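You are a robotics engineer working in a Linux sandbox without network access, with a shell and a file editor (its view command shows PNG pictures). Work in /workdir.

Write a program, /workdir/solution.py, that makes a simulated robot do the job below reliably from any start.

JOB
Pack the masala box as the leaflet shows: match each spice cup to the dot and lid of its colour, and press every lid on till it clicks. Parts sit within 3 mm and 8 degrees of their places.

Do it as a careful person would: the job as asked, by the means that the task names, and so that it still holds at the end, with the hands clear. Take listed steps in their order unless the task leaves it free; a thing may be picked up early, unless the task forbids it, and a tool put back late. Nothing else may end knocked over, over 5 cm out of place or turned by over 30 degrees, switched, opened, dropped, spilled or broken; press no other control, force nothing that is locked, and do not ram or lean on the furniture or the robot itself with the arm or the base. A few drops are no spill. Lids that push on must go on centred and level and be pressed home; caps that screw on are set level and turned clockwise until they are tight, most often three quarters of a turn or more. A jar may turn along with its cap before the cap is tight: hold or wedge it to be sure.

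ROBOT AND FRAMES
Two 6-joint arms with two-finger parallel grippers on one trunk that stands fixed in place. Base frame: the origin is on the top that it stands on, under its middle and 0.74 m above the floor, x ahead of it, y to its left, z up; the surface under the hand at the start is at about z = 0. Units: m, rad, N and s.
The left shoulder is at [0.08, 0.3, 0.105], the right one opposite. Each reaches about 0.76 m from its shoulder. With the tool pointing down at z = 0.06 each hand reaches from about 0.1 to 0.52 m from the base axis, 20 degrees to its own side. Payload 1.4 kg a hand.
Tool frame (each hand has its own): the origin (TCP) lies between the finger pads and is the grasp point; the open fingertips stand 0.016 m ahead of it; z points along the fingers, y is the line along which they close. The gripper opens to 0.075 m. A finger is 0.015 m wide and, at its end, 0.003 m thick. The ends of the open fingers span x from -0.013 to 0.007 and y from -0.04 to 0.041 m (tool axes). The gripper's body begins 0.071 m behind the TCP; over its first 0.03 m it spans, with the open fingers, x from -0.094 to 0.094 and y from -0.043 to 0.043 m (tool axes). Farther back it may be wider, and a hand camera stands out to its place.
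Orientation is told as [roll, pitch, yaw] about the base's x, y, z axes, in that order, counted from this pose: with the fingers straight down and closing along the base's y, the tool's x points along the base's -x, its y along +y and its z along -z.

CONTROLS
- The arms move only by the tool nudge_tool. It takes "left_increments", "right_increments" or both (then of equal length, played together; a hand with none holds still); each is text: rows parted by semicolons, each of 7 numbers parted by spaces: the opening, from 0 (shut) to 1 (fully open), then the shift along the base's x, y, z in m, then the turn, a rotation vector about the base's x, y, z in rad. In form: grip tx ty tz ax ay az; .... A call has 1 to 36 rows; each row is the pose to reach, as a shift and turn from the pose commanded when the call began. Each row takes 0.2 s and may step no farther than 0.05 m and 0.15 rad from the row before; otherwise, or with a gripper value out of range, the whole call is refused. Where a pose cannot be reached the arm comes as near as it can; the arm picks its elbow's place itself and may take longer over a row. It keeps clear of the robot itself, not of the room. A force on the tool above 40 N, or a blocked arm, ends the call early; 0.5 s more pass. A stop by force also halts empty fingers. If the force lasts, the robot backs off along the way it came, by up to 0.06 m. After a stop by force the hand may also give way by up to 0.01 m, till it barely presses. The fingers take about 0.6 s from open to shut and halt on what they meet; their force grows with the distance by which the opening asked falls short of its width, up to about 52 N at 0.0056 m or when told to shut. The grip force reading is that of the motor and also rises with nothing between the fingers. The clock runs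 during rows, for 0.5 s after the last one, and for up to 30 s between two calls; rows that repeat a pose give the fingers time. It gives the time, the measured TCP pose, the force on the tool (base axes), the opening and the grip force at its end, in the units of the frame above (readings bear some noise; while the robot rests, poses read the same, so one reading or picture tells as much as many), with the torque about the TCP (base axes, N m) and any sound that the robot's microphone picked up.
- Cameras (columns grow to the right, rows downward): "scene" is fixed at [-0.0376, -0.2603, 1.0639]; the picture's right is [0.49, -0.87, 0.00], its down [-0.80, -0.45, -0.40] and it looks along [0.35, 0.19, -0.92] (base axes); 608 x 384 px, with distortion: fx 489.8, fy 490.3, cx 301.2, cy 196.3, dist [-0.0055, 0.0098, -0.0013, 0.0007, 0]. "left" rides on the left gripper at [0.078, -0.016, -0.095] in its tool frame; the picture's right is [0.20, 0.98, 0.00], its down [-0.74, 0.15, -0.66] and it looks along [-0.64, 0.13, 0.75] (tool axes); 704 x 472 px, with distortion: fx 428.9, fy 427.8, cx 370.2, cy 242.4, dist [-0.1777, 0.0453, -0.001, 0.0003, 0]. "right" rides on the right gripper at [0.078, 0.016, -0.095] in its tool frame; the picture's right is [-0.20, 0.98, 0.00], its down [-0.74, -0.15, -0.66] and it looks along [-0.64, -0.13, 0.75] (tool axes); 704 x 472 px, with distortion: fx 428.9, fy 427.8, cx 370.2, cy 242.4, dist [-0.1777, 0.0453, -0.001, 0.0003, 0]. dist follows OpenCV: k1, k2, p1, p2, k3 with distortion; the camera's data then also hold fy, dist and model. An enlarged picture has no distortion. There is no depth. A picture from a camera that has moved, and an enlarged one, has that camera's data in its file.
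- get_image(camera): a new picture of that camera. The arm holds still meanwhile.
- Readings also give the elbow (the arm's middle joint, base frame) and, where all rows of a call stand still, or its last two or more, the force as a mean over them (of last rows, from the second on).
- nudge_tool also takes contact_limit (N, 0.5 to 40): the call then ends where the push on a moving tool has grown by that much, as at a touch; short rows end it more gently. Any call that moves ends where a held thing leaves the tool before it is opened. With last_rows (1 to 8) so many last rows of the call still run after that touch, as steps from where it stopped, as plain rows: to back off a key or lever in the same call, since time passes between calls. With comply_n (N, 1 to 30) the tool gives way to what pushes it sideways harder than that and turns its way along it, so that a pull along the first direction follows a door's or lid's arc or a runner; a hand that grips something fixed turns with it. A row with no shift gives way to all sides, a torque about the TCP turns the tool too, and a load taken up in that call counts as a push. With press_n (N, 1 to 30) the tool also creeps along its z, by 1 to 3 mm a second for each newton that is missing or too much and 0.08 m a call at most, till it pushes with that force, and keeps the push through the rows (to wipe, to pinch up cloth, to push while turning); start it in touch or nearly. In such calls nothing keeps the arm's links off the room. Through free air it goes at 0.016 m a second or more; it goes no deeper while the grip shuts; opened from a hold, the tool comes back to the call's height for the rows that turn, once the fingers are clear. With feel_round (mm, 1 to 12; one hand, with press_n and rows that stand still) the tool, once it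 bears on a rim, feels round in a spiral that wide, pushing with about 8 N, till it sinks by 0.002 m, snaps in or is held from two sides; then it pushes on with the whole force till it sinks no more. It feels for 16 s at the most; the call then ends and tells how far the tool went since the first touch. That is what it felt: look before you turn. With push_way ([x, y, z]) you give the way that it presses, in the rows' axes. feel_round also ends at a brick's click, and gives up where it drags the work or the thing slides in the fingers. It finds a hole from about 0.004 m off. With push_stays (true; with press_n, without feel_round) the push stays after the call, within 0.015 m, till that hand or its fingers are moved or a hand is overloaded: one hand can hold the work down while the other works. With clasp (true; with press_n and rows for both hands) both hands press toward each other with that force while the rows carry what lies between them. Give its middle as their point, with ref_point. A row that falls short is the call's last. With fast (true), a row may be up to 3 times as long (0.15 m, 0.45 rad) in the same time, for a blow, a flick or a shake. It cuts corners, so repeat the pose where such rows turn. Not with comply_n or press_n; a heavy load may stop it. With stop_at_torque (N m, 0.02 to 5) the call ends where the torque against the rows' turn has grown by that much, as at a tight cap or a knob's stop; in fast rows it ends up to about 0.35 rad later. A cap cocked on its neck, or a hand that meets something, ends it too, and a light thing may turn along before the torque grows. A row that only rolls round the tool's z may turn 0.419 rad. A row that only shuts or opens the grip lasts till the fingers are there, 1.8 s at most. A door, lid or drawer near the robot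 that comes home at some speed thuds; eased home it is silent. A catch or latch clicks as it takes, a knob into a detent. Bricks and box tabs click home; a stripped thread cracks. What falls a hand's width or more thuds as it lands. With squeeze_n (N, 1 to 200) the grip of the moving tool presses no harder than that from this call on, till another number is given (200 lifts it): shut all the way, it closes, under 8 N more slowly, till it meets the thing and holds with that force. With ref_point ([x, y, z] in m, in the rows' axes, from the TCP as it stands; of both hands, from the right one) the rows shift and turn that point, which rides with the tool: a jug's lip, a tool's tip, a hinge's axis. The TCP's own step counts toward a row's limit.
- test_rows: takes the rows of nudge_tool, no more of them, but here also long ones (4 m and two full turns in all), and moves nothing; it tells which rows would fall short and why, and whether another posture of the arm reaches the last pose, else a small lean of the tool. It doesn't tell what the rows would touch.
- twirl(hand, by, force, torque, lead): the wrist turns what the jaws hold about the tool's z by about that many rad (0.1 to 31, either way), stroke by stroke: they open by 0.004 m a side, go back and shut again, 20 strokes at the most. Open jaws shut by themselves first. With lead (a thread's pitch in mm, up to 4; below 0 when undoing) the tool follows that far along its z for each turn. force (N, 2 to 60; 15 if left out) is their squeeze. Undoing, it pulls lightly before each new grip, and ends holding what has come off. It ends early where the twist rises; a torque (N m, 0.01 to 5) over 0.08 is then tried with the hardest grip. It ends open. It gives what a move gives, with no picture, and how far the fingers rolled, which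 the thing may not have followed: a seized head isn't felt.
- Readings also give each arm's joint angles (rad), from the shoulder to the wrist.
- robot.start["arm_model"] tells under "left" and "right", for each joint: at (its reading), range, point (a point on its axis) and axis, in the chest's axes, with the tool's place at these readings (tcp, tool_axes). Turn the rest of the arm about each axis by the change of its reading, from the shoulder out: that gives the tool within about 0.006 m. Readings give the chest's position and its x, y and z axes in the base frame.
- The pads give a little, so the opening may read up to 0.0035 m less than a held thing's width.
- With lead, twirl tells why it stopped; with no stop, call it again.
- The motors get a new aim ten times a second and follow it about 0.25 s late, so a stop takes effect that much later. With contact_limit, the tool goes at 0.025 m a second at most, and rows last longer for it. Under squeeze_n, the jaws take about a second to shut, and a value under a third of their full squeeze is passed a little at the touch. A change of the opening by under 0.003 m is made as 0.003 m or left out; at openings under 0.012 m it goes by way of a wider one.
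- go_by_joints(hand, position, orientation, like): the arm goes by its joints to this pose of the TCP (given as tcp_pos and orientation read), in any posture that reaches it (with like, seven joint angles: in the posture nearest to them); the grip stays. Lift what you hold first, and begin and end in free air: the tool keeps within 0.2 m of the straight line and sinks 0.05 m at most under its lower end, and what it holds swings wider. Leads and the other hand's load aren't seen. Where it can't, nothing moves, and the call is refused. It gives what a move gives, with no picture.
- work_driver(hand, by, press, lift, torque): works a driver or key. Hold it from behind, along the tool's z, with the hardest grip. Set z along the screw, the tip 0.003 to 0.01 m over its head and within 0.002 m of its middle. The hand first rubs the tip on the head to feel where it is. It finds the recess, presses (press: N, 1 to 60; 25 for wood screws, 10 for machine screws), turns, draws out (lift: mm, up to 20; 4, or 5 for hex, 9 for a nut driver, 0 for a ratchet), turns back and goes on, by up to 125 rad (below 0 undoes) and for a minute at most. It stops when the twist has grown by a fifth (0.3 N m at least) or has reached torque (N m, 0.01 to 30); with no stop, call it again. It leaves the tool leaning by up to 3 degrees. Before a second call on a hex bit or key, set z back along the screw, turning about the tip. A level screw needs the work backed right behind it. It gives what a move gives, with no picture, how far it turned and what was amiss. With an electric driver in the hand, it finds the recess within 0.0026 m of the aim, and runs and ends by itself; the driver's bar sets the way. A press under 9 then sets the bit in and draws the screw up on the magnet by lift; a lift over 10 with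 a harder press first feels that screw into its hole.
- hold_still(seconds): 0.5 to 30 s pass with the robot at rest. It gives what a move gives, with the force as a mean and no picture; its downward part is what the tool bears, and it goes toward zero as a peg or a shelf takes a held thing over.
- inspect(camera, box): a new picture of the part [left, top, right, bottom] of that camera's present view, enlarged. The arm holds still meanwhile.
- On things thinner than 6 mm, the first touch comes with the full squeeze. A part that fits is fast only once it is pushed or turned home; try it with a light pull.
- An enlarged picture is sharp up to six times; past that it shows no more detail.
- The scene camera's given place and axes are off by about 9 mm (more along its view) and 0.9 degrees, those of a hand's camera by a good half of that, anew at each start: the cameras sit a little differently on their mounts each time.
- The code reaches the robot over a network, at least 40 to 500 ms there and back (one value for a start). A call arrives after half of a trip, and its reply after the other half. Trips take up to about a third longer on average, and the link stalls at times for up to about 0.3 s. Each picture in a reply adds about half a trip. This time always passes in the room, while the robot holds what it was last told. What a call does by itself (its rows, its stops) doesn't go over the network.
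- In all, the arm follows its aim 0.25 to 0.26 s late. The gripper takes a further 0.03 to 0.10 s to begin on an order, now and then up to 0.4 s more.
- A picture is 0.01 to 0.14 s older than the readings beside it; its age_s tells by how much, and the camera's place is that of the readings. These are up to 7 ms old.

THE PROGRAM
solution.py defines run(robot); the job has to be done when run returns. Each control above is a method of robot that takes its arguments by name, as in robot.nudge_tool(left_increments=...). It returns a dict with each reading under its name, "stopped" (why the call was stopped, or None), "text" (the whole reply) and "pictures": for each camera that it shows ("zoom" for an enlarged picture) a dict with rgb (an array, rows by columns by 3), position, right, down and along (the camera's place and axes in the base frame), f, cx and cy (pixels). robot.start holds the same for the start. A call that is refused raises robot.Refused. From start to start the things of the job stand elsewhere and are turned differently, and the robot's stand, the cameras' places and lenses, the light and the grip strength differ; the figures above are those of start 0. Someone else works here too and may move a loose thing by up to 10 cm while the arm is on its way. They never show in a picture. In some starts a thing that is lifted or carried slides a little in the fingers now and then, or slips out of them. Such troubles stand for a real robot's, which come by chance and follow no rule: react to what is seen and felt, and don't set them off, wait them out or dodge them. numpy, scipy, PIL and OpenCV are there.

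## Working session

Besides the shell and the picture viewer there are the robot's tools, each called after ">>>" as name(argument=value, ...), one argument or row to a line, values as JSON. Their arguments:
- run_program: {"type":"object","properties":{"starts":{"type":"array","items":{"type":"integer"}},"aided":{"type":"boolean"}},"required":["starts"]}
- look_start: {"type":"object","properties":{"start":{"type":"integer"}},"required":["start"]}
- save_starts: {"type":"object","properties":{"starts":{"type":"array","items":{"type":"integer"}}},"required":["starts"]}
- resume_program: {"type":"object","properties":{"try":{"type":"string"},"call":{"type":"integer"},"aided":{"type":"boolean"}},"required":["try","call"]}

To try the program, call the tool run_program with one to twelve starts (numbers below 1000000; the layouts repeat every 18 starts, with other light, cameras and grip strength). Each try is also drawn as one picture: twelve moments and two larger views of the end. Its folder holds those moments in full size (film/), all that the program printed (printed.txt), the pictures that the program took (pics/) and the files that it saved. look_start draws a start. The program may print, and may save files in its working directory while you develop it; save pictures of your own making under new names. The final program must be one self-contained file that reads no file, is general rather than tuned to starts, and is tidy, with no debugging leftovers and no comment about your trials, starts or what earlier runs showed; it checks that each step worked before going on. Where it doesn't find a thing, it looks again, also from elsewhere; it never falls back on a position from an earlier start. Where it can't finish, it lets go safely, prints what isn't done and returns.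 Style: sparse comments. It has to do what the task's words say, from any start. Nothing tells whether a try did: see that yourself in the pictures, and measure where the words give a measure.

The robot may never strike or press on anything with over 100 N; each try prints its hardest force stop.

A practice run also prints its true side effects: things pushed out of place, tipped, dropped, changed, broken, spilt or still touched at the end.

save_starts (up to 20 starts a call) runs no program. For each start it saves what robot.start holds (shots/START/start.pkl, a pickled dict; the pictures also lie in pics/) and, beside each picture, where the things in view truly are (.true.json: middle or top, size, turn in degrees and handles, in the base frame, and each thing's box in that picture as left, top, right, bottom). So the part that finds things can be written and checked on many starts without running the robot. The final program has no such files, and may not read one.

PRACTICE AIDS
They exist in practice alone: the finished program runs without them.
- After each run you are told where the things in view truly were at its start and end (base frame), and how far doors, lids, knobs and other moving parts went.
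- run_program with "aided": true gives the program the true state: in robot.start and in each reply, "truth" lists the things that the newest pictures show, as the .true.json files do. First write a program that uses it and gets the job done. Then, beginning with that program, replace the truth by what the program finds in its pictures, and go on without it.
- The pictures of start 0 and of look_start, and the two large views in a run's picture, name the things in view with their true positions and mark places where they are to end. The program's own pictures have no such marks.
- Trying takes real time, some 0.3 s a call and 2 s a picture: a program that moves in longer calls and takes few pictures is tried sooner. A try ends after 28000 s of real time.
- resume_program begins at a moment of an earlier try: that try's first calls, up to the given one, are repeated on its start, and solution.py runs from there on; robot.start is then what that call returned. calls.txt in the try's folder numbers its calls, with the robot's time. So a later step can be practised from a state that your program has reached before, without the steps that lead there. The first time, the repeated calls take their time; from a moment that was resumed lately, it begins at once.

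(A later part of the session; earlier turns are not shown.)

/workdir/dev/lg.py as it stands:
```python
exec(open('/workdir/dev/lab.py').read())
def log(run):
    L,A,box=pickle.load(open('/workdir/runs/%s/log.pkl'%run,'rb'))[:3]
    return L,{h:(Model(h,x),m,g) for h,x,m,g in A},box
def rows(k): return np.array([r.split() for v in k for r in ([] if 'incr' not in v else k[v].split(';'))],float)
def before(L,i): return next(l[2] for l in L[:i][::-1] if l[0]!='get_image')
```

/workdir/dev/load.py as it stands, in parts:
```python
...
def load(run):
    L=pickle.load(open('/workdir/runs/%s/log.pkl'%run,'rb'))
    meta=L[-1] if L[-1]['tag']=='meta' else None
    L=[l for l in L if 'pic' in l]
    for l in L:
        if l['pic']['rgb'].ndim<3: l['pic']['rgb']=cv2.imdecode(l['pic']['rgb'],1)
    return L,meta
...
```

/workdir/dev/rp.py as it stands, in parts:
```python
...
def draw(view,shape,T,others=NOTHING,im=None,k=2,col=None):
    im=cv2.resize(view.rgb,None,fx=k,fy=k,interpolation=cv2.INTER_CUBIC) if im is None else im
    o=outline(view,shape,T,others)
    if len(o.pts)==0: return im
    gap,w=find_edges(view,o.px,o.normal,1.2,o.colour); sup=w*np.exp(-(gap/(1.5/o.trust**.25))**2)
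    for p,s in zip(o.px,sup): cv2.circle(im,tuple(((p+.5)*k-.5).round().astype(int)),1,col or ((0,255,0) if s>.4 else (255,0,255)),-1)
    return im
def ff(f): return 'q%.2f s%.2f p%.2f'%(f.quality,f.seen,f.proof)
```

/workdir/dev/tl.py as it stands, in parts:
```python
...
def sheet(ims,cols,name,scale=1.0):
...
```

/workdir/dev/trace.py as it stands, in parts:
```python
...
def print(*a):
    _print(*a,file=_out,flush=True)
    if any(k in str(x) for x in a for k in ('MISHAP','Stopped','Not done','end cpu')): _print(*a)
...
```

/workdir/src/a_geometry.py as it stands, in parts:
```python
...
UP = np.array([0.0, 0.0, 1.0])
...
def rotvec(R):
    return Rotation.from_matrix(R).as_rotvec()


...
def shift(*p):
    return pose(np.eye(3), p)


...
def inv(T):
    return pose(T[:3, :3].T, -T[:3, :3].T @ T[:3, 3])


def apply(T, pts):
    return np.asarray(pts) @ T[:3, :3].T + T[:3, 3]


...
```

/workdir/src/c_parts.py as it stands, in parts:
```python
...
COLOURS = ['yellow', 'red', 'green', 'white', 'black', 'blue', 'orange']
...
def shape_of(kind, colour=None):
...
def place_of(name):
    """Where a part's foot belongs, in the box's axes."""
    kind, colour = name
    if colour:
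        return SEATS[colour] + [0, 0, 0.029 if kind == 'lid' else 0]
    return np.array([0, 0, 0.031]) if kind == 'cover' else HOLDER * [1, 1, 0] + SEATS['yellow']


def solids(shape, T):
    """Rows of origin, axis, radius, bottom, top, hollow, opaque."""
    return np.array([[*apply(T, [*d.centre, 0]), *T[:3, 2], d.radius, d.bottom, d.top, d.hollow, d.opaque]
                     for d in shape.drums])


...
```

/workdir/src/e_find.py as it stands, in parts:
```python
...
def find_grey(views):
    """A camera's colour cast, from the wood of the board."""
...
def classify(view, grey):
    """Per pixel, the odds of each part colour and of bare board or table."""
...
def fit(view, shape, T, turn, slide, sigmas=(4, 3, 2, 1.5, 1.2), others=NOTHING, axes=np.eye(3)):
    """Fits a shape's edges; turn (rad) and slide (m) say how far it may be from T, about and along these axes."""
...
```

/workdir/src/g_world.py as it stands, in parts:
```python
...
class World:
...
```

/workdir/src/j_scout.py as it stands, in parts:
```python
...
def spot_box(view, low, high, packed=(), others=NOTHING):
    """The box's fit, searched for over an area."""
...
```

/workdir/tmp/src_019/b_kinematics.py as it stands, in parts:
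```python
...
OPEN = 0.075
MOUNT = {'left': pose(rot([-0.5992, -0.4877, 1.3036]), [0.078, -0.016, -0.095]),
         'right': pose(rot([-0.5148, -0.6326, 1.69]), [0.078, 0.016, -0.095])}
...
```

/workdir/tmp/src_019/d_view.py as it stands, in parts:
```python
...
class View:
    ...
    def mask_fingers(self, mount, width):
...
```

```bash
cd /workdir && awk '{printf "%s:%s:%s ", $1,$2,substr($4,1,4)} NR%10==0{print ""}' runs/022_start213/calls.txt | sed -n '38,56p'; ls runs/022_start213/pics | grep png | tr '\n' ' '; cat dev/rp.py; cat dev/trace.py
```

```text
371:511.4:nudg 372:512.5:nudg 373:513.7:nudg 374:515.4:nudg 375:515.5:get_ 376:520.2:nudg 377:521.4:nudg 378:525.0:nudg 379:525.1:get_ 380:525.7:test 
381:526.8:nudg 382:528.6:nudg 383:529.3:nudg 384:531.1:nudg 385:532.3:nudg 386:532.3:get_ 387:535.0:nudg 388:535.1:get_ 389:536.5:nudg 390:536.6:get_ 
391:537.9:nudg 392:538.6:nudg 393:541.6:nudg 394:542.6:nudg 395:544.2:nudg 396:545.4:nudg 397:546.7:nudg 398:546.8:get_ 399:548.0:nudg 400:548.0:get_ 
401:550.5:nudg 402:550.5:get_ 403:554.6:nudg 404:554.7:get_ 405:557.1:nudg 406:557.1:get_ 407:558.7:nudg 408:558.8:get_ 409:561.0:nudg 410:561.1:get_ 
411:565.1:nudg 412:565.2:get_ 413:567.8:nudg 414:567.8:get_ 415:569.4:nudg 416:569.4:get_ 417:571.8:nudg 418:571.9:get_ 419:575.9:nudg 420:576.0:get_ 
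421:578.7:nudg 422:578.8:get_ 423:580.3:nudg 424:580.4:get_ 425:582.6:nudg 426:582.6:get_ 427:586.7:nudg 428:586.8:get_ 429:589.4:nudg 430:589.4:get_ 
431:590.9:nudg 432:591.0:get_ 433:593.2:nudg 434:593.3:get_ 435:597.5:nudg 436:597.6:get_ 437:600.2:nudg 438:600.3:get_ 439:601.9:nudg 440:601.9:get_ 
441:604.2:nudg 442:604.2:get_ 443:608.3:nudg 444:608.4:get_ 445:611.0:nudg 446:611.1:get_ 447:612.6:nudg 448:612.7:get_ 449:615.0:nudg 450:615.1:get_ 
451:619.1:nudg 452:619.2:get_ 453:623.0:nudg 454:623.0:get_ 455:623.8:test 456:625.1:nudg 457:626.2:nudg 458:628.0:nudg 459:629.2:nudg 460:629.2:get_ 
461:632.0:nudg 462:632.1:get_ 463:634.1:nudg 464:634.2:get_ 465:635.2:nudg 466:636.0:nudg 467:638.9:nudg 468:639.9:nudg 469:641.9:nudg 470:643.1:nudg 
471:644.3:nudg 472:644.3:get_ 473:645.7:nudg 474:645.8:get_ 475:646.4:test 476:647.6:nudg 477:648.8:nudg 478:649.6:nudg 479:650.3:nudg 480:652.1:nudg 
481:653.3:nudg 482:653.4:get_ 483:655.0:nudg 484:655.1:get_ 485:656.5:nudg 486:656.5:get_ 487:657.7:nudg 488:658.6:nudg 489:659.4:nudg 490:660.1:nudg 
491:663.1:nudg 492:664.1:nudg 493:667.1:nudg 494:668.0:nudg 495:669.2:nudg 496:670.4:nudg 497:670.5:get_ 498:671.7:nudg 499:671.8:get_ 500:672.8:nudg 
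501:673.6:nudg 502:674.4:nudg 503:675.1:nudg 504:675.9:nudg 505:678.9:nudg 506:679.9:nudg 507:682.9:nudg 508:683.9:nudg 509:685.0:nudg 510:686.2:nudg 
511:686.3:get_ 512:688.5:nudg 513:688.6:get_ 514:689.6:nudg 515:692.6:nudg 516:693.5:nudg 517:696.5:nudg 518:697.5:nudg 519:698.5:nudg 520:700.1:nudg 
521:700.1:get_ 522:702.6:nudg 523:702.6:get_ 524:704.3:nudg 525:704.4:get_ 526:706.0:nudg 527:707.1:nudg 528:708.3:nudg 529:710.5:nudg 530:710.5:get_ 
531:712.7:nudg 532:712.8:get_ 533:715.7:nudg 534:715.7:get_ 535:717.5:nudg 536:717.5:get_ 537:720.0:nudg 538:720.0:get_ 539:722.9:nudg 540:723.0:get_ 
541:725.1:nudg 542:726.9:nudg 543:726.9:get_ 544:729.6:nudg 545:729.6:get_ 546:733.8:nudg 547:733.9:get_ 548:735.5:nudg 549:735.5:get_ 550:739.5:nudg 
551:739.6:get_ 552:744.2:nudg 553:745.6:nudg 554:745.6:get_ 555:748.6:nudg 556:748.7:get_ 557:750.9:nudg 558:752.5:nudg 559:752.6:get_ 560:755.2:nudg 
000_left.png 000_right.png 000_scene.png 004_scene.png 006_right.png 012_left.png 014_left.png 016_left.png 021_right.png 024_right.png 026_right.png 029_right.png 031_right.png 033_right.png 036_right.png 038_right.png 041_right.png 044_left.png 047_left.png 053_right.png 064_right.png 066_right.png 068_right.png 075_right.png 079_right.png 090_right.png 092_right.png 094_right.png 103_right.png 108_left.png 119_left.png 121_left.png 123_left.png 133_right.png 140_right.png 144_right.png 146_right.png 157_right.png 160_right.png 170_right.png 172_right.png 174_right.png 184_right.png 187_right.png 194_right.png 197_right.png 199_right.png 210_right.png 213_right.png 220_right.png 222_right.png 224_right.png 232_right.png 235_right.png 242_right.png 244_right.png 246_right.png 254_right.png 258_right.png 266_right.png 268_right.png 270_right.png 280_right.png 282_right.png 289_right.png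 292_right.png 294_right.png 304_right.png 306_right.png 316_right.png 318_right.png 320_right.png 332_right.png 334_right.png 340_right.png 343_right.png 345_right.png 355_right.png 357_right.png 365_right.png 368_right.png 370_right.png 378_right.png 381_left.png 389_left.png 392_left.png 394_left.png 405_left.png 407_left.png 409_left.png 411_left.png 416_left.png 420_right.png 428_right.png 430_right.png 432_right.png 440_right.png 442_right.png 444_right.png 447_right.png 449_right.png 451_right.png 453_right.png 455_right.png 457_right.png 459_right.png 461_right.png 463_right.png 465_right.png 467_right.png 469_right.png 472_right.png 474_right.png 476_right.png 478_right.png 480_right.png 482_right.png 484_right.png 486_right.png 488_right.png 490_right.png 492_right.png 494_right.png 497_right.png 499_right.png 505_right.png 507_right.png 509_right.png 517_right.png 519_right.png 528_right.png 530_right.png 532_right.png 543_right.png 545_right.png 557_right.png 560_right.png 568_right.png 570_right.png 572_right.png 577_right.png 579_right.png 581_right.png 583_right.png 585_right.png 587_right.png 591_right.png 593_right.png 595_right.png 597_right.png 599_right.png 602_right.png 604_right.png 607_right.png 609_right.png 611_right.png 613_right.png 616_right.png 619_right.png 621_right.png 624_right.png 627_right.png 630_right.png 634_left.png 638_right.png 640_right.png 643_right.png 646_left.png 649_right.png 651_right.png 654_left.png exec(open('/workdir/dev/lg.py').read())
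from PIL import Image
np.set_printoptions(precision=2,suppress=True,linewidth=170)
def picfile(run,i):
    # i: 1-based number in the trace log
    L=log(run)[0]; n=sum(l[0]=='get_image' for l in L[:i])
    fs=sorted(f for f in glob.glob('/workdir/runs/%s/pics/*.png'%run) if not os.path.basename(f).startswith('000'))
    return fs[n-1]
def view_of(run,i):
    L,A,box=log(run); c,hand,pic=L[i-1][:3]; assert c=='get_image',c
    pic=dict(pic,rgb=np.array(Image.open(picfile(run,i)).convert('RGB')))
    class Lk: reply=before(L,i)
    arm=Arm(Lk,hand); arm.model,arm.mount,arm.grey=A[hand]
    v=arm.develop(Photo(pic,arm.joints,arm.width))
    return arm,v,box
def draw(view,shape,T,others=NOTHING,im=None,k=2,col=None):
    im=cv2.resize(view.rgb,None,fx=k,fy=k,interpolation=cv2.INTER_CUBIC) if im is None else im
    o=outline(view,shape,T,others)
    if len(o.pts)==0: return im
    gap,w=find_edges(view,o.px,o.normal,1.2,o.colour); sup=w*np.exp(-(gap/(1.5/o.trust**.25))**2)
    for p,s in zip(o.px,sup): cv2.circle(im,tuple(((p+.5)*k-.5).round().astype(int)),1,col or ((0,255,0) if s>.4 else (255,0,255)),-1)
    return im
def ff(f): return 'q%.2f s%.2f p%.2f'%(f.quality,f.seen,f.proof)


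# dev tracing
import time as _time, pickle as _pickle, functools as _ft
np.set_printoptions(precision=1,suppress=True,linewidth=200)
_LOG=[]; _ST=[]; _NP=[0]; _J=[None]
def _mm(x): return np.round(np.asarray(x)*1e3,1)
def _clock(): return '%6.1f'%_J[0].link.reply['clock']
def _wrap(owner,name,after):
    f=getattr(owner,name) if isinstance(owner,type) else owner[name]
    def g(*a,**k):
        r=f(*a,**k); after(r,*a,**k); return r
    if isinstance(owner,type): setattr(owner,name,g)
    else: owner[name]=g
def _act(r,self,control,**k):
    _LOG.append((control,k,{a:b for a,b in r.items() if a!='pictures'}))
    h=[x for x in SIDE if x+'_increments' in k]
    ex=[l for l in r['text'].split('\n') if not l.startswith(('left_','right_','chest','clock','stop')) and 'joints allow' not in l]
    opt={a:b for a,b in k.items() if 'increments' not in a}
    if ex or r['stopped'] or opt:
        print(_clock(),'#%d'%len(_LOG),opt,r['stopped'],ex,*([np.array(r[h[0]+'_ft_force']),'w',_mm(r[h[0]+'_width']),r[h[0]+'_grasp_force']] if h else []))
def _pic(self,camera):
    R=self.robot.get_image(camera=camera); r=R['pictures'][camera]
    _LOG.append(('get_image',camera,dict(r,rgb=None),R.get('truth'))); _NP[0]+=1
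    if R.get('truth') and _NOW[0] and _NOW[0][0]=='spoon':
        print('   truth',[(t['name'],t['centre'],t['yaw'],t['tilt'],t.get('foot_top_z')) for t in R['truth'] if t['name'] in ('spice spoon','masala box')])
    return r
_wrap(Link,'act',_act); Link.picture=_pic
def _f(f): return 'q%.2f s%.2f p%.2f'%(f.quality,f.seen,f.proof)
_wrap(globals(),'calibrate',lambda r,*a:print(_clock(),'calibrate',len(a[1]),_mm(r[0][:3,3]),np.degrees(np.arctan2(r[0][1,0],r[0][0,0])).round(1),len(r[1])))
_wrap(globals(),'make_plan',lambda p,w,arms,n,sh:print(_clock(),'PLAN',n,_mm(w.loose[n][:3,3]),'t%.0f'%np.degrees(tilt(w.loose[n])),'%.1f'%p.cost,p.arm.hand,np.degrees([*p.lean,p.yaw]).round(),None if p.spot is None else _mm(p.spot[:3,3])))
_F=[None]
def _keep(f,*a,**k): _F.append(f)
_wrap(globals(),'fit',_keep)
def _load(f,self,arm,view,*a):
    T=inv(arm.T)@f.T; g=apply(T,GRIPS[arm.load.name[0]].height*UP)-PAD
    print(_clock(),'#%d'%len(_LOG),'load',arm.load.name[0],_f(f),'pt',_mm(g),'lean',np.degrees(arm.lean),'w',_mm(arm.width))
_wrap(Job,'see_load',_load)
_sb=Scout.see_box
def _see_box(self,view,others=NOTHING):
    _ST.append(('box',len(_LOG),self.world.box,set(self.world.packed),dict(self.world.loose),others))
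    old=self.world.box; del _F[:]; r=_sb(self,view,others); print(_clock(),'box',_f(max(_F,key=lambda f:f.quality)),len(_F),None if r is None else _mm(between(old,r))); return r
Scout.see_box=_see_box
def _sits(r,f,name,box):
    off=inv(box@shift(*place_of(name)))@f.T
    print(_clock(),'#%d'%len(_LOG),'SITS' if r else 'NOTSIT',name,_f(f),_mm(apply(off,.025*UP)-.025*UP),'tilt',np.degrees(rotvec(off[:3,:3])))
_wrap(globals(),'sits',_sits)
_wrap(Arm,'lower',lambda r,*a:print(_clock(),'  lowered, left',_mm(r)))
class Mishap(Mishap):
    def __init__(self,m): super().__init__(m); print(_clock(),'#%d'%len(_LOG),'MISHAP',_NOW[0],m[:70])
_NOW=[None]; _pk=Job.pack
def _pack(self,name): _NOW[0]=name; return _pk(self,name)
Job.pack=_pack
_wrap(World,'observe',lambda f,self,v,reach,w=None:w and print(_clock(),'#%d'%len(_LOG),'observe',w,f and (_f(f),_mm(f.T[:3,3]).tolist(),round(np.degrees(tilt(f.T))))))
def _settle(r,self,T,point=np.zeros(3),within=0.0007,tries=3):
    print(_clock(),'#%d'%len(_LOG),'  settled',_mm(apply(self.T,point)-apply(T,point)),_mm(between(T,self.T)[:3]))
_wrap(Arm,'settle',_settle)
_wrap(Scout,'survey',lambda r,self:print(_clock(),'surveyed; missing',[n for n in PARTS if n not in self.world.loose],'cpu %.0f'%_time.process_time()))
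import sys as _sys
_out=open('trace.txt','w'); _print=print
def print(*a):
    _print(*a,file=_out,flush=True)
    if any(k in str(x) for x in a for k in ('MISHAP','Stopped','Not done','end cpu')): _print(*a)
def run(robot):
    _J[0]=job=Job(robot)
    try: job.run()
    finally:
        print(_clock(),'end cpu %.0f pics %d calls %d packed %d'%(_time.process_time(),_NP[0],len(_LOG),len(job.world.packed) if job.world else -1))
        _pickle.dump((_LOG,[(a.hand,a.model.x,a.mount,a.grey) for a in job.arms],job.world and job.world.box,_ST),open('log.pkl','wb'))
```

```bash
cd /workdir && cat > tmp/v.py <<'E'
import sys,glob,cv2,numpy as np
run=sys.argv[1]; a,b=int(sys.argv[2]),int(sys.argv[3]); cols=int(sys.argv[4]) if len(sys.argv)>4 else 4
fs=[f for f in sorted(glob.glob('runs/%s/pics/*.png'%run)) if a<=int(f.split('/')[-1][:3])<=b]
ims=[]
w=1600//cols; h=w*472//704
for f in fs:
    im=cv2.resize(cv2.imread(f),(w,h),interpolation=cv2.INTER_AREA); cv2.putText(im,f.split('/')[-1][:-4],(4,16),0,.55,(0,255,255),2); ims.append(im)
while len(ims)%cols: ims.append(0*ims[0])
cv2.imwrite('tmp/sheet.png',np.vstack([np.hstack(ims[i:i+cols]) for i in range(0,len(ims),cols)]))
E
python tmp/v.py 022_start213 420 461
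```

```text
(no output)
```

View /workdir/tmp/sheet.png

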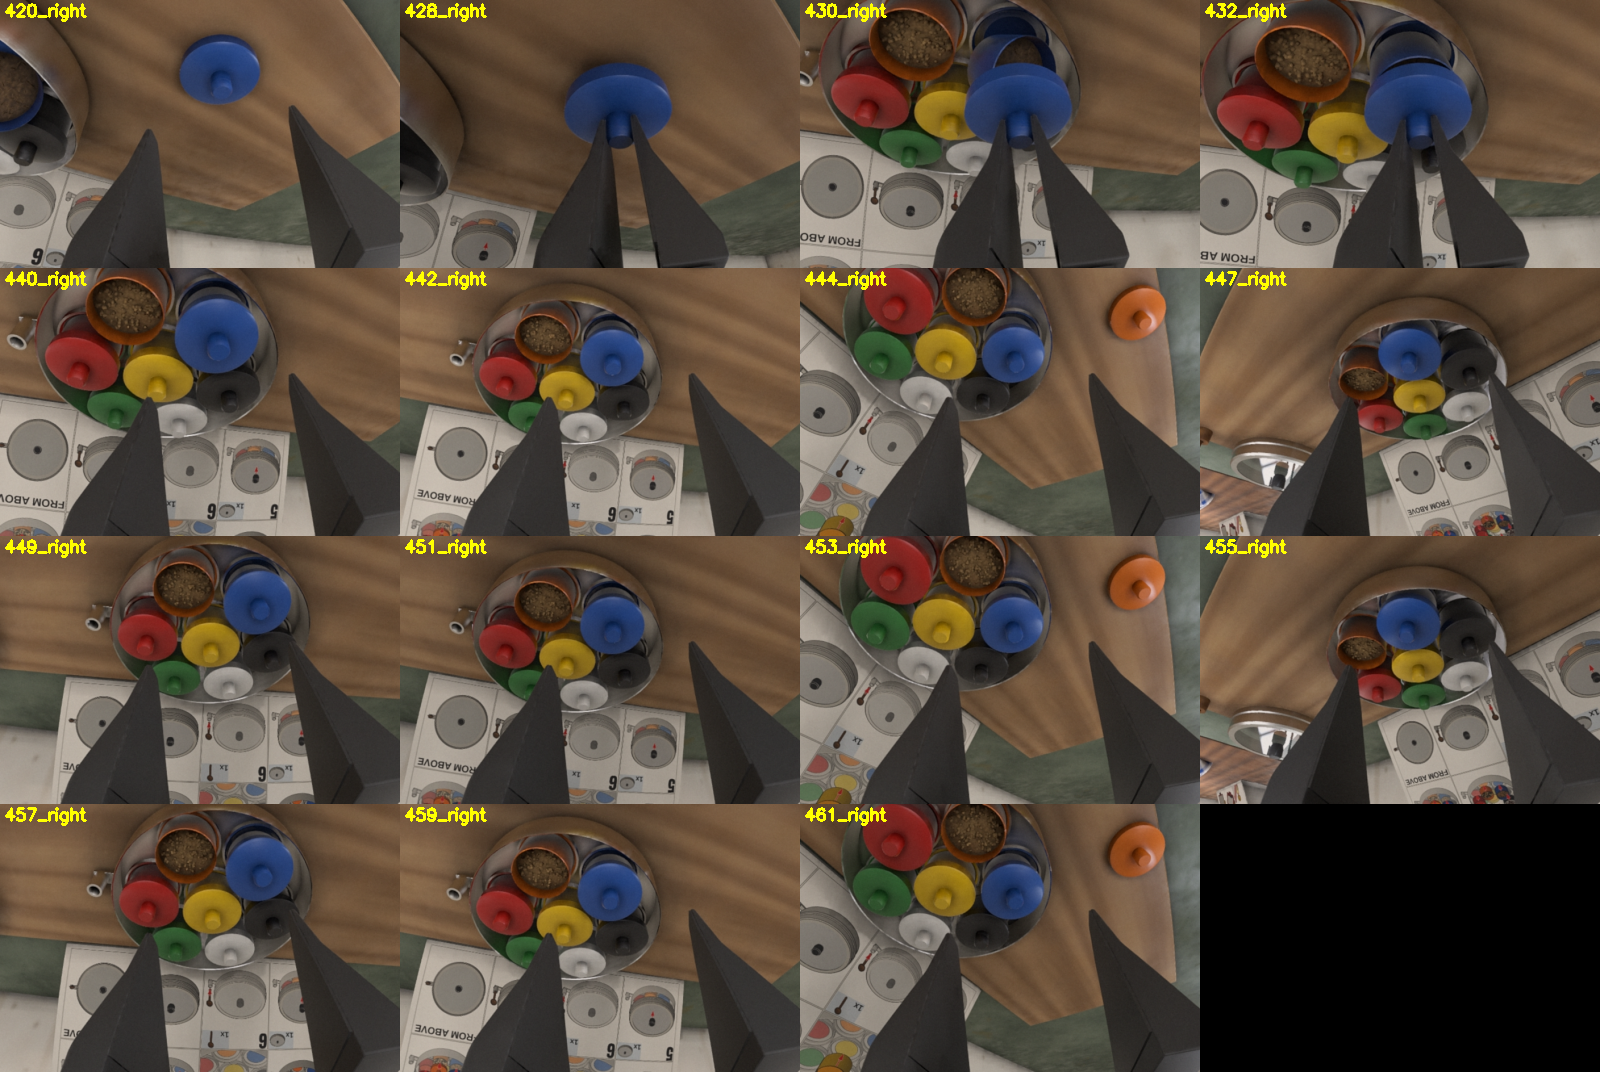

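```bash
cd /workdir && cat dev/lg.py; cat runs/022_start213/pics/442_right.json; cat > tmp/e1.py <<'E'
exec(open('/workdir/dev/rp.py').read())
import json
run='022_start213'
def V(n):
    f=glob.glob('/workdir/runs/%s/pics/%03d_*.png'%(run,n))[0]
    j=json.load(open(f[:-3]+'json')); j=j.get('camera',j) if isinstance(j.get('camera'),dict) else j
    return View(dict(j,rgb=np.array(Image.open(f).convert('RGB'))))
vs={n:V(n) for n in (440,442,444,447,449,451,453,455)}
grey=find_grey(list(vs.values()))
packed={('cup',c) for c in COLOURS}|{('lid',c) for c in COLOURS[:5]}
ims=[]
for n,v in vs.items():
    v.mask_fingers(MOUNT['right'],OPEN); classify(v,grey)
    f=spot_box(v,np.array([.35,-.25]),np.array([.5,-.1]),packed); box=f.T
    name=('lid','blue')
    w=World(box); w.packed=packed
    g=fit(v,shape_of(*name),box@shift(*place_of(name)),(0.1,0.1,0.02),(.005,.005,.005),(6,4,3,2,1.5,1.2),w.solids(name))
    off=inv(box@shift(*place_of(name)))@g.T
    print(n,ff(f),box[:3,3]*1e3,ff(g),(apply(off,.025*UP)-.025*UP)*1e3,np.degrees(rotvec(off[:3,:3])))
    ims.append(draw(v,shape_of(*name),g.T,w.solids(name)))
sheet(ims[:4],2,'sheet',0.6)
E
python tmp/e1.py
```

```text
exec(open('/workdir/dev/lab.py').read())
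def log(run):
    L,A,box=pickle.load(open('/workdir/runs/%s/log.pkl'%run,'rb'))[:3]
    return L,{h:(Model(h,x),m,g) for h,x,m,g in A},box
def rows(k): return np.array([r.split() for v in k for r in ([] if 'incr' not in v else k[v].split(';'))],float)
def before(L,i): return next(l[2] for l in L[:i][::-1] if l[0]!='get_image')
{"position": [0.2495, -0.1708, 0.2484], "right": [-0.2794, 0.9581, 0.0636], "down": [0.6789, 0.1502, 0.7187], "along": [0.679, 0.244, -0.6924], "f": 428.9, "cx": 370.2, "cy": 242.4, "fy": 427.8, "dist": [-0.1777, 0.0453, -0.001, 0.0003, 0], "model": "radial", "age_s": 0.024}440 q0.14 s0.89 p-2.89 [ 435.4  -161.84   13.51] q0.11 s1.00 p-0.43 [-0.28  0.2  -0.92] [ 2.87  1.6  -0.01]
442 q0.19 s0.89 p-1.99 [ 425.14 -159.69   16.58] q0.49 s0.97 p0.28 [-9.33 -0.57 -1.53] [-0.63 -6.1   0.42]
444 q0.18 s0.89 p-1.86 [ 431.52 -149.26   10.94] q0.26 s0.84 p-0.16 [-3.2   1.29 -6.66] [-1.16  3.39 -0.04]
447 q0.40 s0.89 p2.16 [ 427.68 -155.4    14.53] q0.68 s1.00 p0.74 [-2.75  1.23  2.95] [ 0.96 -7.73  0.38]
449 q0.21 s0.92 p-1.52 [ 440.41 -153.03    6.14] q0.35 s0.98 p-0.00 [-5.6  -0.06  4.08] [5.34 0.52 0.13]
451 q0.16 s0.89 p-2.57 [ 426.74 -162.44   14.62] q0.47 s1.00 p0.23 [-10.33  -1.14   0.32] [-0.23 -5.15  0.33]
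453 q0.18 s0.89 p-1.82 [ 437.48 -148.48    9.19] q0.12 s0.94 p-0.41 [-1.37  3.46 -3.5 ] [-4.6  -1.36 -0.41]
455 q0.44 s0.88 p2.62 [ 427.15 -155.2    14.96] q0.66 s1.00 p0.71 [-2.76  0.02  2.43] [ 1.51 -7.94  0.36]
```

```bash
cd /workdir && cp solution.py tmp/solution_022.py && cp -r src tmp/src_022 && cat > solution.py <<'E'
def run(robot):
    r = robot.get_image(camera='right')
    for t in r['truth']:
        print({k: v for k, v in t.items() if k in ('name', 'centre', 'tilt', 'yaw', 'foot_top_z')})
    print(robot.start['text'])
E
```

```text
(no output)
```

>>> resume_program(
  try="022_start213",
  call=400,
  aided=true,
)

```text
start 213: the program ran to its end; ended at 548 s after 1 calls; force stops 0; side effects: none; picture: runs/023_start213/film.png
truly, at the start (base frame, m): turmeric cup middle [0.482, 0.011, 0.03], turned 138.0 degrees; chilli cup middle [0.332, 0.015, 0.03], turned -93.0 degrees; fennel cup middle [0.475, 0.156, 0.03], turned 154.0 degrees; salt cup middle [0.4, 0.0, 0.03], turned -90.0 degrees; mustard cup middle [0.21, 0.123, 0.027], turned 5.0 degrees; cumin cup middle [0.257, -0.003, 0.03], turned -80.0 degrees; coriander cup middle [0.4, 0.09, 0.03], turned -90.0 degrees; spice spoon middle [0.271, -0.53, 0.059], turned -90.0 degrees; spice cup lid middle [0.309, 0.111, 0.025], turned 131.0 degrees; spice cup lid middle [0.367, -0.357, 0.025], turned -73.0 degrees; spice cup lid middle [0.227, -0.464, 0.025], turned -29.0 degrees; spice cup lid middle [0.265, -0.26, 0.025], turned -90.0 degrees; spice cup lid middle [0.244, 0.238, 0.022], turned -158.0 degrees; spice cup lid middle [0.25, -0.09, 0.025], turned 111.0 degrees; masala box lid middle [0.432, -0.538, 0.042], turned -5.0 degrees; masala box middle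 [0.43, -0.184, 0.032], turned -90.0 degrees
truly, at the end (base frame, m): turmeric cup middle [0.429, -0.166, 0.034], turned 119.0 degrees; chilli cup middle [0.427, -0.228, 0.034], turned -42.0 degrees; fennel cup middle [0.482, -0.2, 0.034], turned 14.0 degrees; salt cup middle [0.484, -0.137, 0.034], turned -91.0 degrees; mustard cup middle [0.431, -0.102, 0.034], turned 71.0 degrees; cumin cup middle [0.377, -0.132, 0.037], turned -152.0 degrees; coriander cup middle [0.372, -0.197, 0.034], turned -113.0 degrees; spice spoon middle [0.271, -0.53, 0.059], turned -90.0 degrees; spice cup lid middle [0.429, -0.166, 0.058], turned -104.0 degrees; spice cup lid middle [0.427, -0.228, 0.058], turned 81.0 degrees; spice cup lid middle [0.482, -0.2, 0.058], turned -54.0 degrees; spice cup lid middle [0.484, -0.137, 0.058], turned -16.0 degrees; spice cup lid middle [0.431, -0.102, 0.058], turned -76.0 degrees; spice cup lid middle [0.373, -0.133, 0.061], turned 177.0 degrees; spice cup lid middle [0.25, -0.09, 0.025], turned 111.0 degrees; masala box lid middle [0.432, -0.538, 0.042], turned -5.0 degrees
{'name': 'turmeric cup', 'centre': [0.429, -0.166, 0.034], 'yaw': 119.0, 'tilt': 0, 'foot_top_z': [0.016, 0.052]}
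{'name': 'chilli cup', 'centre': [0.427, -0.228, 0.034], 'yaw': -42.0, 'tilt': 0, 'foot_top_z': [0.016, 0.052]}
{'name': 'fennel cup', 'centre': [0.482, -0.2, 0.034], 'yaw': 14.0, 'tilt': 0, 'foot_top_z': [0.016, 0.052]}
{'name': 'salt cup', 'centre': [0.484, -0.137, 0.034], 'yaw': -91.0, 'tilt': 0, 'foot_top_z': [0.016, 0.052]}
{'name': 'mustard cup', 'centre': [0.431, -0.102, 0.034], 'yaw': 71.0, 'tilt': 0, 'foot_top_z': [0.016, 0.052]}
{'name': 'cumin cup', 'centre': [0.377, -0.132, 0.037], 'yaw': -152.0, 'tilt': 9, 'foot_top_z': [0.015, 0.06]}
{'name': 'coriander cup', 'centre': [0.372, -0.197, 0.034], 'yaw': -113.0, 'tilt': 0, 'foot_top_z': [0.016, 0.052]}
{'name': 'spice spoon', 'centre': [0.271, -0.53, 0.059], 'yaw': -90.0, 'tilt': 0, 'foot_top_z': [0.012, 0.106]}
{'name': 'spice cup lid', 'centre': [0.429, -0.166, 0.058], 'yaw': -104.0, 'tilt': 0, 'foot_top_z': [0.045, 0.071]}
{'name': 'spice cup lid', 'centre': [0.427, -0.228, 0.058], 'yaw': 81.0, 'tilt': 0, 'foot_top_z': [0.045, 0.071]}
{'name': 'spice cup lid', 'centre': [0.482, -0.2, 0.058], 'yaw': -54.0, 'tilt': 0, 'foot_top_z': [0.045, 0.071]}
{'name': 'spice cup lid', 'centre': [0.484, -0.137, 0.058], 'yaw': -16.0, 'tilt': 0, 'foot_top_z': [0.045, 0.071]}
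{'name': 'spice cup lid', 'centre': [0.431, -0.102, 0.058], 'yaw': -76.0, 'tilt': 0, 'foot_top_z': [0.045, 0.071]}
{'name': 'spice cup lid', 'centre': [0.373, -0.133, 0.061], 'yaw': 177.0, 'tilt': 9, 'foot_top_z': [0.042, 0.079]}
{'name': 'spice cup lid', 'centre': [0.25, -0.09, 0.025], 'yaw': 111.0, 'tilt': 0, 'foot_top_z': [0.012, 0.038]}
{'name': 'masala box lid', 'centre': [0.432, -0.538, 0.042], 'yaw': -5.0, 'tilt': 0, 'foot_top_z': [0.012, 0.072]}
taken
```

>>> resume_program(
  try="022_start213",
  call=390,
  aided=true,
)

```text
start 213: the program ran to its end; ended at 537 s after 1 calls; force stops 0; side effects: db cumin lid is still touched; picture: runs/024_start213/film.png
truly, at the start (base frame, m): turmeric cup middle [0.482, 0.011, 0.03], turned 138.0 degrees; chilli cup middle [0.332, 0.015, 0.03], turned -93.0 degrees; fennel cup middle [0.475, 0.156, 0.03], turned 154.0 degrees; salt cup middle [0.4, 0.0, 0.03], turned -90.0 degrees; mustard cup middle [0.21, 0.123, 0.027], turned 5.0 degrees; cumin cup middle [0.257, -0.003, 0.03], turned -80.0 degrees; coriander cup middle [0.4, 0.09, 0.03], turned -90.0 degrees; spice spoon middle [0.271, -0.53, 0.059], turned -90.0 degrees; spice cup lid middle [0.309, 0.111, 0.025], turned 131.0 degrees; spice cup lid middle [0.367, -0.357, 0.025], turned -73.0 degrees; spice cup lid middle [0.227, -0.464, 0.025], turned -29.0 degrees; spice cup lid middle [0.265, -0.26, 0.025], turned -90.0 degrees; spice cup lid middle [0.244, 0.238, 0.022], turned -158.0 degrees; spice cup lid middle [0.25, -0.09, 0.025], turned 111.0 degrees; masala box lid middle [0.432, -0.538, 0.042], turned -5.0 degrees; masala box middle [0.43, -0.184, 0.032], turned -90.0 degrees
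truly, at the end (base frame, m): turmeric cup middle [0.429, -0.166, 0.034], turned 119.0 degrees; chilli cup middle [0.427, -0.229, 0.034], turned -42.0 degrees; fennel cup middle [0.482, -0.2, 0.034], turned 14.0 degrees; salt cup middle [0.484, -0.137, 0.034], turned -91.0 degrees; cumin cup middle [0.377, -0.133, 0.038], turned -148.0 degrees; coriander cup middle [0.372, -0.197, 0.034], turned -113.0 degrees; spice spoon middle [0.271, -0.53, 0.059], turned -90.0 degrees; spice cup lid middle [0.429, -0.166, 0.058], turned -104.0 degrees; spice cup lid middle [0.427, -0.229, 0.058], turned 81.0 degrees; spice cup lid middle [0.482, -0.2, 0.058], turned -54.0 degrees; spice cup lid middle [0.484, -0.137, 0.058], turned -16.0 degrees; spice cup lid middle [0.431, -0.102, 0.058], turned -76.0 degrees; spice cup lid middle [0.375, -0.132, 0.074], turned -177.0 degrees; masala box lid middle [0.432, -0.538, 0.042], turned -5.0 degrees; spice parts board middle [0.38, -0.17, 0.017], turned -90.0 degrees; masala box middle [0.427, -0.18, 0.032], turned -92.0 degrees
{'name': 'turmeric cup', 'centre': [0.429, -0.166, 0.034], 'yaw': 119.0, 'tilt': 0, 'foot_top_z': [0.016, 0.052]}
{'name': 'chilli cup', 'centre': [0.427, -0.229, 0.034], 'yaw': -42.0, 'tilt': 0, 'foot_top_z': [0.016, 0.052]}
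{'name': 'fennel cup', 'centre': [0.482, -0.2, 0.034], 'yaw': 14.0, 'tilt': 0, 'foot_top_z': [0.016, 0.052]}
{'name': 'salt cup', 'centre': [0.484, -0.137, 0.034], 'yaw': -91.0, 'tilt': 0, 'foot_top_z': [0.016, 0.052]}
{'name': 'mustard cup', 'centre': [0.431, -0.102, 0.034], 'yaw': 71.0, 'tilt': 0, 'foot_top_z': [0.016, 0.052]}
{'name': 'cumin cup', 'centre': [0.377, -0.133, 0.038], 'yaw': -148.0, 'tilt': 9, 'foot_top_z': [0.014, 0.061]}
{'name': 'coriander cup', 'centre': [0.372, -0.197, 0.034], 'yaw': -113.0, 'tilt': 0, 'foot_top_z': [0.016, 0.052]}
{'name': 'spice spoon', 'centre': [0.271, -0.53, 0.059], 'yaw': -90.0, 'tilt': 0, 'foot_top_z': [0.012, 0.106]}
{'name': 'spice cup lid', 'centre': [0.429, -0.166, 0.058], 'yaw': -104.0, 'tilt': 0, 'foot_top_z': [0.045, 0.071]}
{'name': 'spice cup lid', 'centre': [0.427, -0.229, 0.058], 'yaw': 81.0, 'tilt': 0, 'foot_top_z': [0.045, 0.071]}
{'name': 'spice cup lid', 'centre': [0.482, -0.2, 0.058], 'yaw': -54.0, 'tilt': 0, 'foot_top_z': [0.045, 0.071]}
{'name': 'spice cup lid', 'centre': [0.484, -0.137, 0.058], 'yaw': -16.0, 'tilt': 0, 'foot_top_z': [0.045, 0.071]}
{'name': 'spice cup lid', 'centre': [0.431, -0.102, 0.058], 'yaw': -76.0, 'tilt': 0, 'foot_top_z': [0.045, 0.071]}
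{'name': 'spice cup lid', 'centre': [0.375, -0.132, 0.074], 'yaw': -177.0, 'tilt': 1, 'foot_top_z': [0.06, 0.088]}
{'name': 'spice cup lid', 'centre': [0.25, -0.09, 0.025], 'yaw': 111.0, 'tilt': 0, 'foot_top_z': [0.012, 0.038]}
{'name': 'masala box lid', 'centre': [0.432, -0.538, 0.042], 'yaw': -5.0, 'tilt': 0, 'foot_top_z': [0.012, 0.072]}
taken
```

```bash
cd /workdir; python tmp/v.py 022_start213 184 270
```

```text
(no output)
```

View /workdir/tmp/sheet.png

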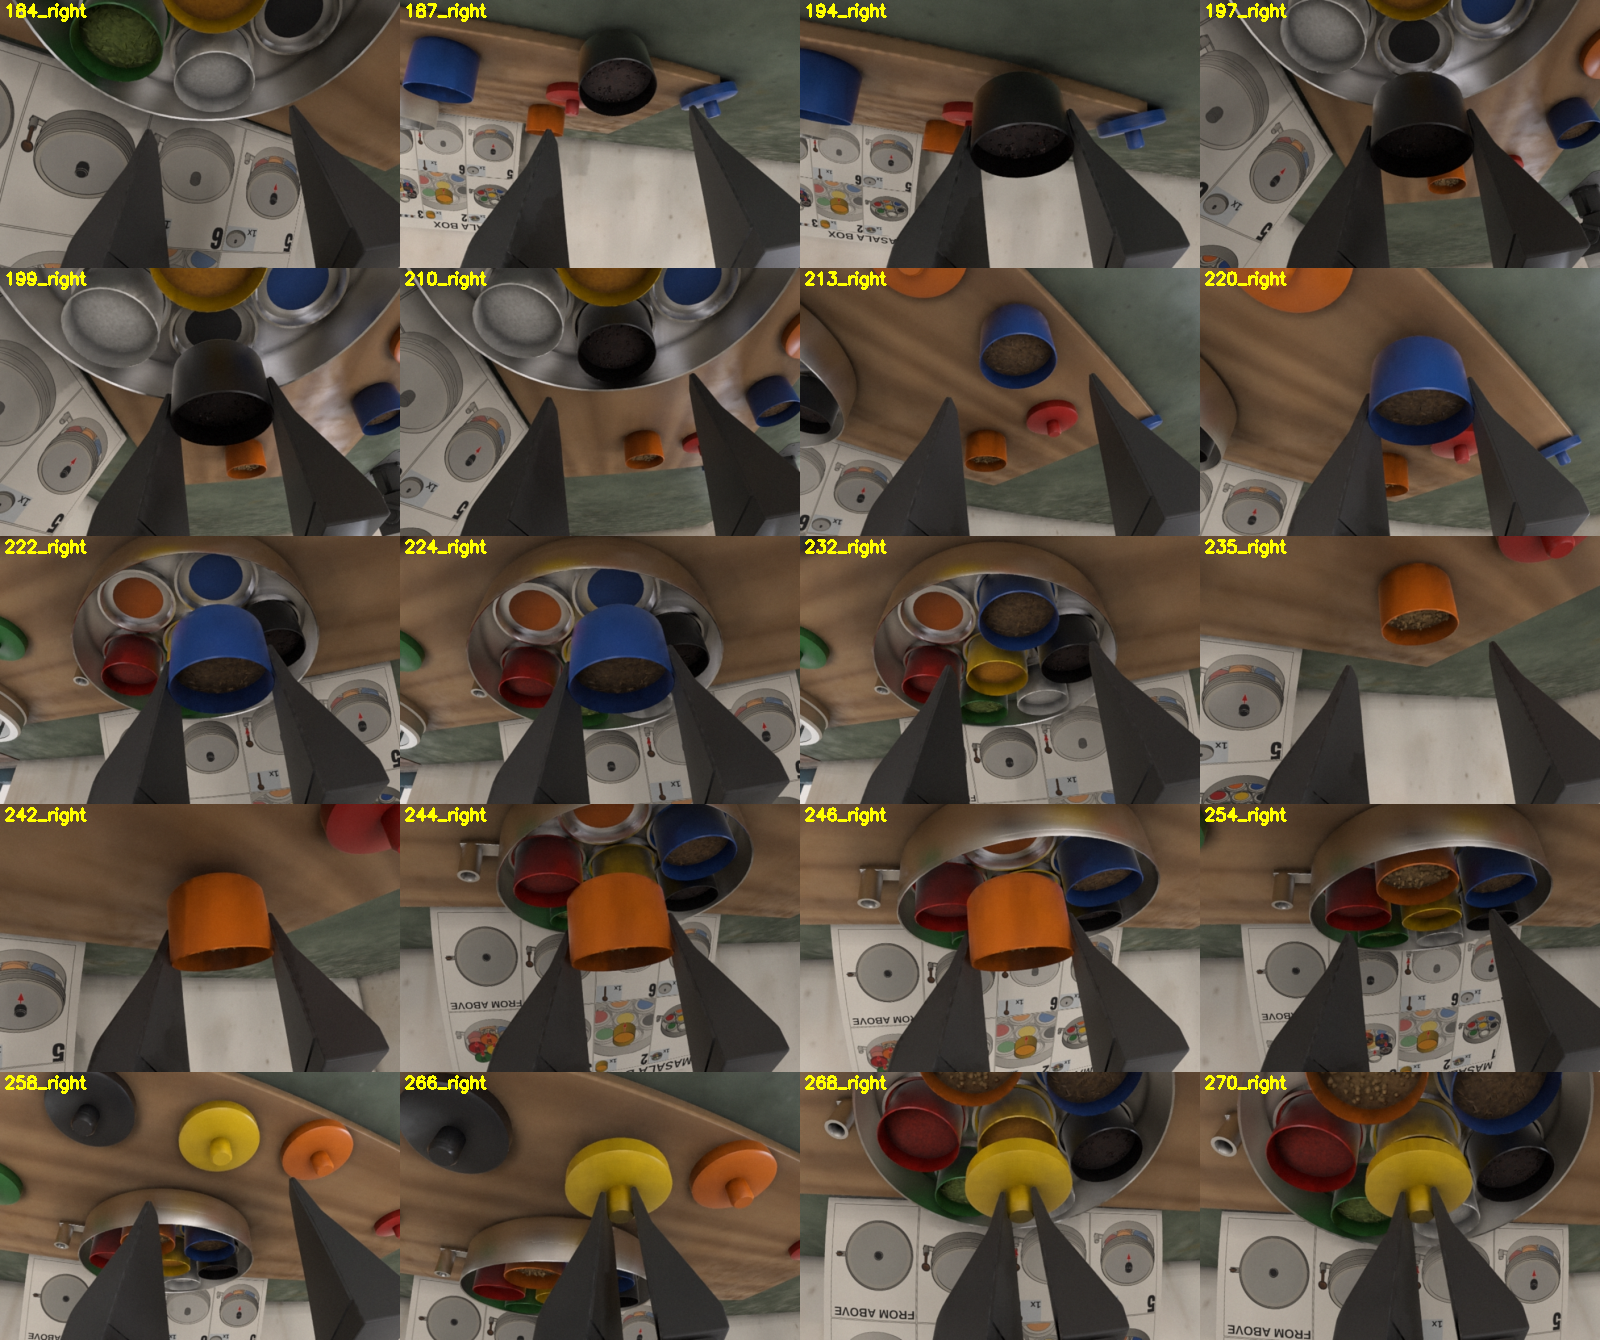

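```bash
cd /workdir && python tmp/v.py 022_start213 280 378 ; awk '{printf "%s:%s:%s ", $1,$2,substr($4,1,4)} NR%10==0{print ""}' runs/022_start213/calls.txt | sed -n '24,36p'
```

```text
231:332.9:nudg 232:334.1:nudg 233:334.2:get_ 234:336.8:nudg 235:336.8:get_ 236:338.2:nudg 237:338.3:get_ 238:339.3:nudg 239:340.0:nudg 240:340.8:nudg 
241:343.8:nudg 242:344.7:nudg 243:346.8:nudg 244:347.9:nudg 245:349.1:nudg 246:349.2:get_ 247:351.9:nudg 248:352.0:get_ 249:353.0:test 250:354.2:nudg 
251:355.5:nudg 252:356.5:nudg 253:358.3:nudg 254:359.4:nudg 255:359.5:get_ 256:363.9:nudg 257:364.0:get_ 258:365.8:nudg 259:365.9:get_ 260:366.9:nudg 
261:367.6:nudg 262:368.4:nudg 263:369.2:nudg 264:372.1:nudg 265:373.1:nudg 266:375.1:nudg 267:376.3:nudg 268:377.5:nudg 269:377.5:get_ 270:379.2:nudg 
271:379.3:get_ 272:379.8:test 273:380.9:nudg 274:382.3:nudg 275:383.1:nudg 276:383.9:nudg 277:384.7:nudg 278:386.5:nudg 279:387.7:nudg 280:387.7:get_ 
281:391.0:nudg 282:391.2:get_ 283:392.9:nudg 284:393.0:get_ 285:394.0:nudg 286:394.8:nudg 287:395.5:nudg 288:396.3:nudg 289:397.1:nudg 290:400.1:nudg 
291:401.0:nudg 292:403.1:nudg 293:404.2:nudg 294:405.4:nudg 295:405.5:get_ 296:409.9:nudg 297:410.0:get_ 298:411.1:test 299:412.2:nudg 300:413.4:nudg 
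301:415.4:nudg 302:416.6:nudg 303:416.6:get_ 304:421.1:nudg 305:422.7:nudg 306:422.8:get_ 307:425.2:nudg 308:425.3:get_ 309:427.1:nudg 310:427.9:nudg 
311:428.7:nudg 312:431.7:nudg 313:432.7:nudg 314:434.5:nudg 315:435.7:nudg 316:436.9:nudg 317:436.9:get_ 318:439.6:nudg 319:439.7:get_ 320:440.3:test 
321:441.5:nudg 322:442.9:nudg 323:443.7:nudg 324:444.5:nudg 325:446.2:nudg 326:447.6:nudg 327:447.6:get_ 328:450.8:nudg 329:450.9:get_ 330:452.7:nudg 
331:452.8:get_ 332:454.5:nudg 333:455.3:nudg 334:458.2:nudg 335:459.2:nudg 336:461.2:nudg 337:462.4:nudg 338:463.6:nudg 339:463.6:get_ 340:467.1:nudg 
341:471.3:nudg 342:471.4:get_ 343:472.0:test 344:473.9:nudg 345:475.1:nudg 346:475.9:nudg 347:477.8:nudg 348:479.0:nudg 349:479.0:get_ 350:483.5:nudg 
351:485.4:nudg 352:485.4:get_ 353:487.0:nudg 354:487.1:get_ 355:488.1:nudg 356:488.8:nudg 357:489.6:nudg 358:492.6:nudg 359:493.6:nudg 360:496.6:nudg 
```

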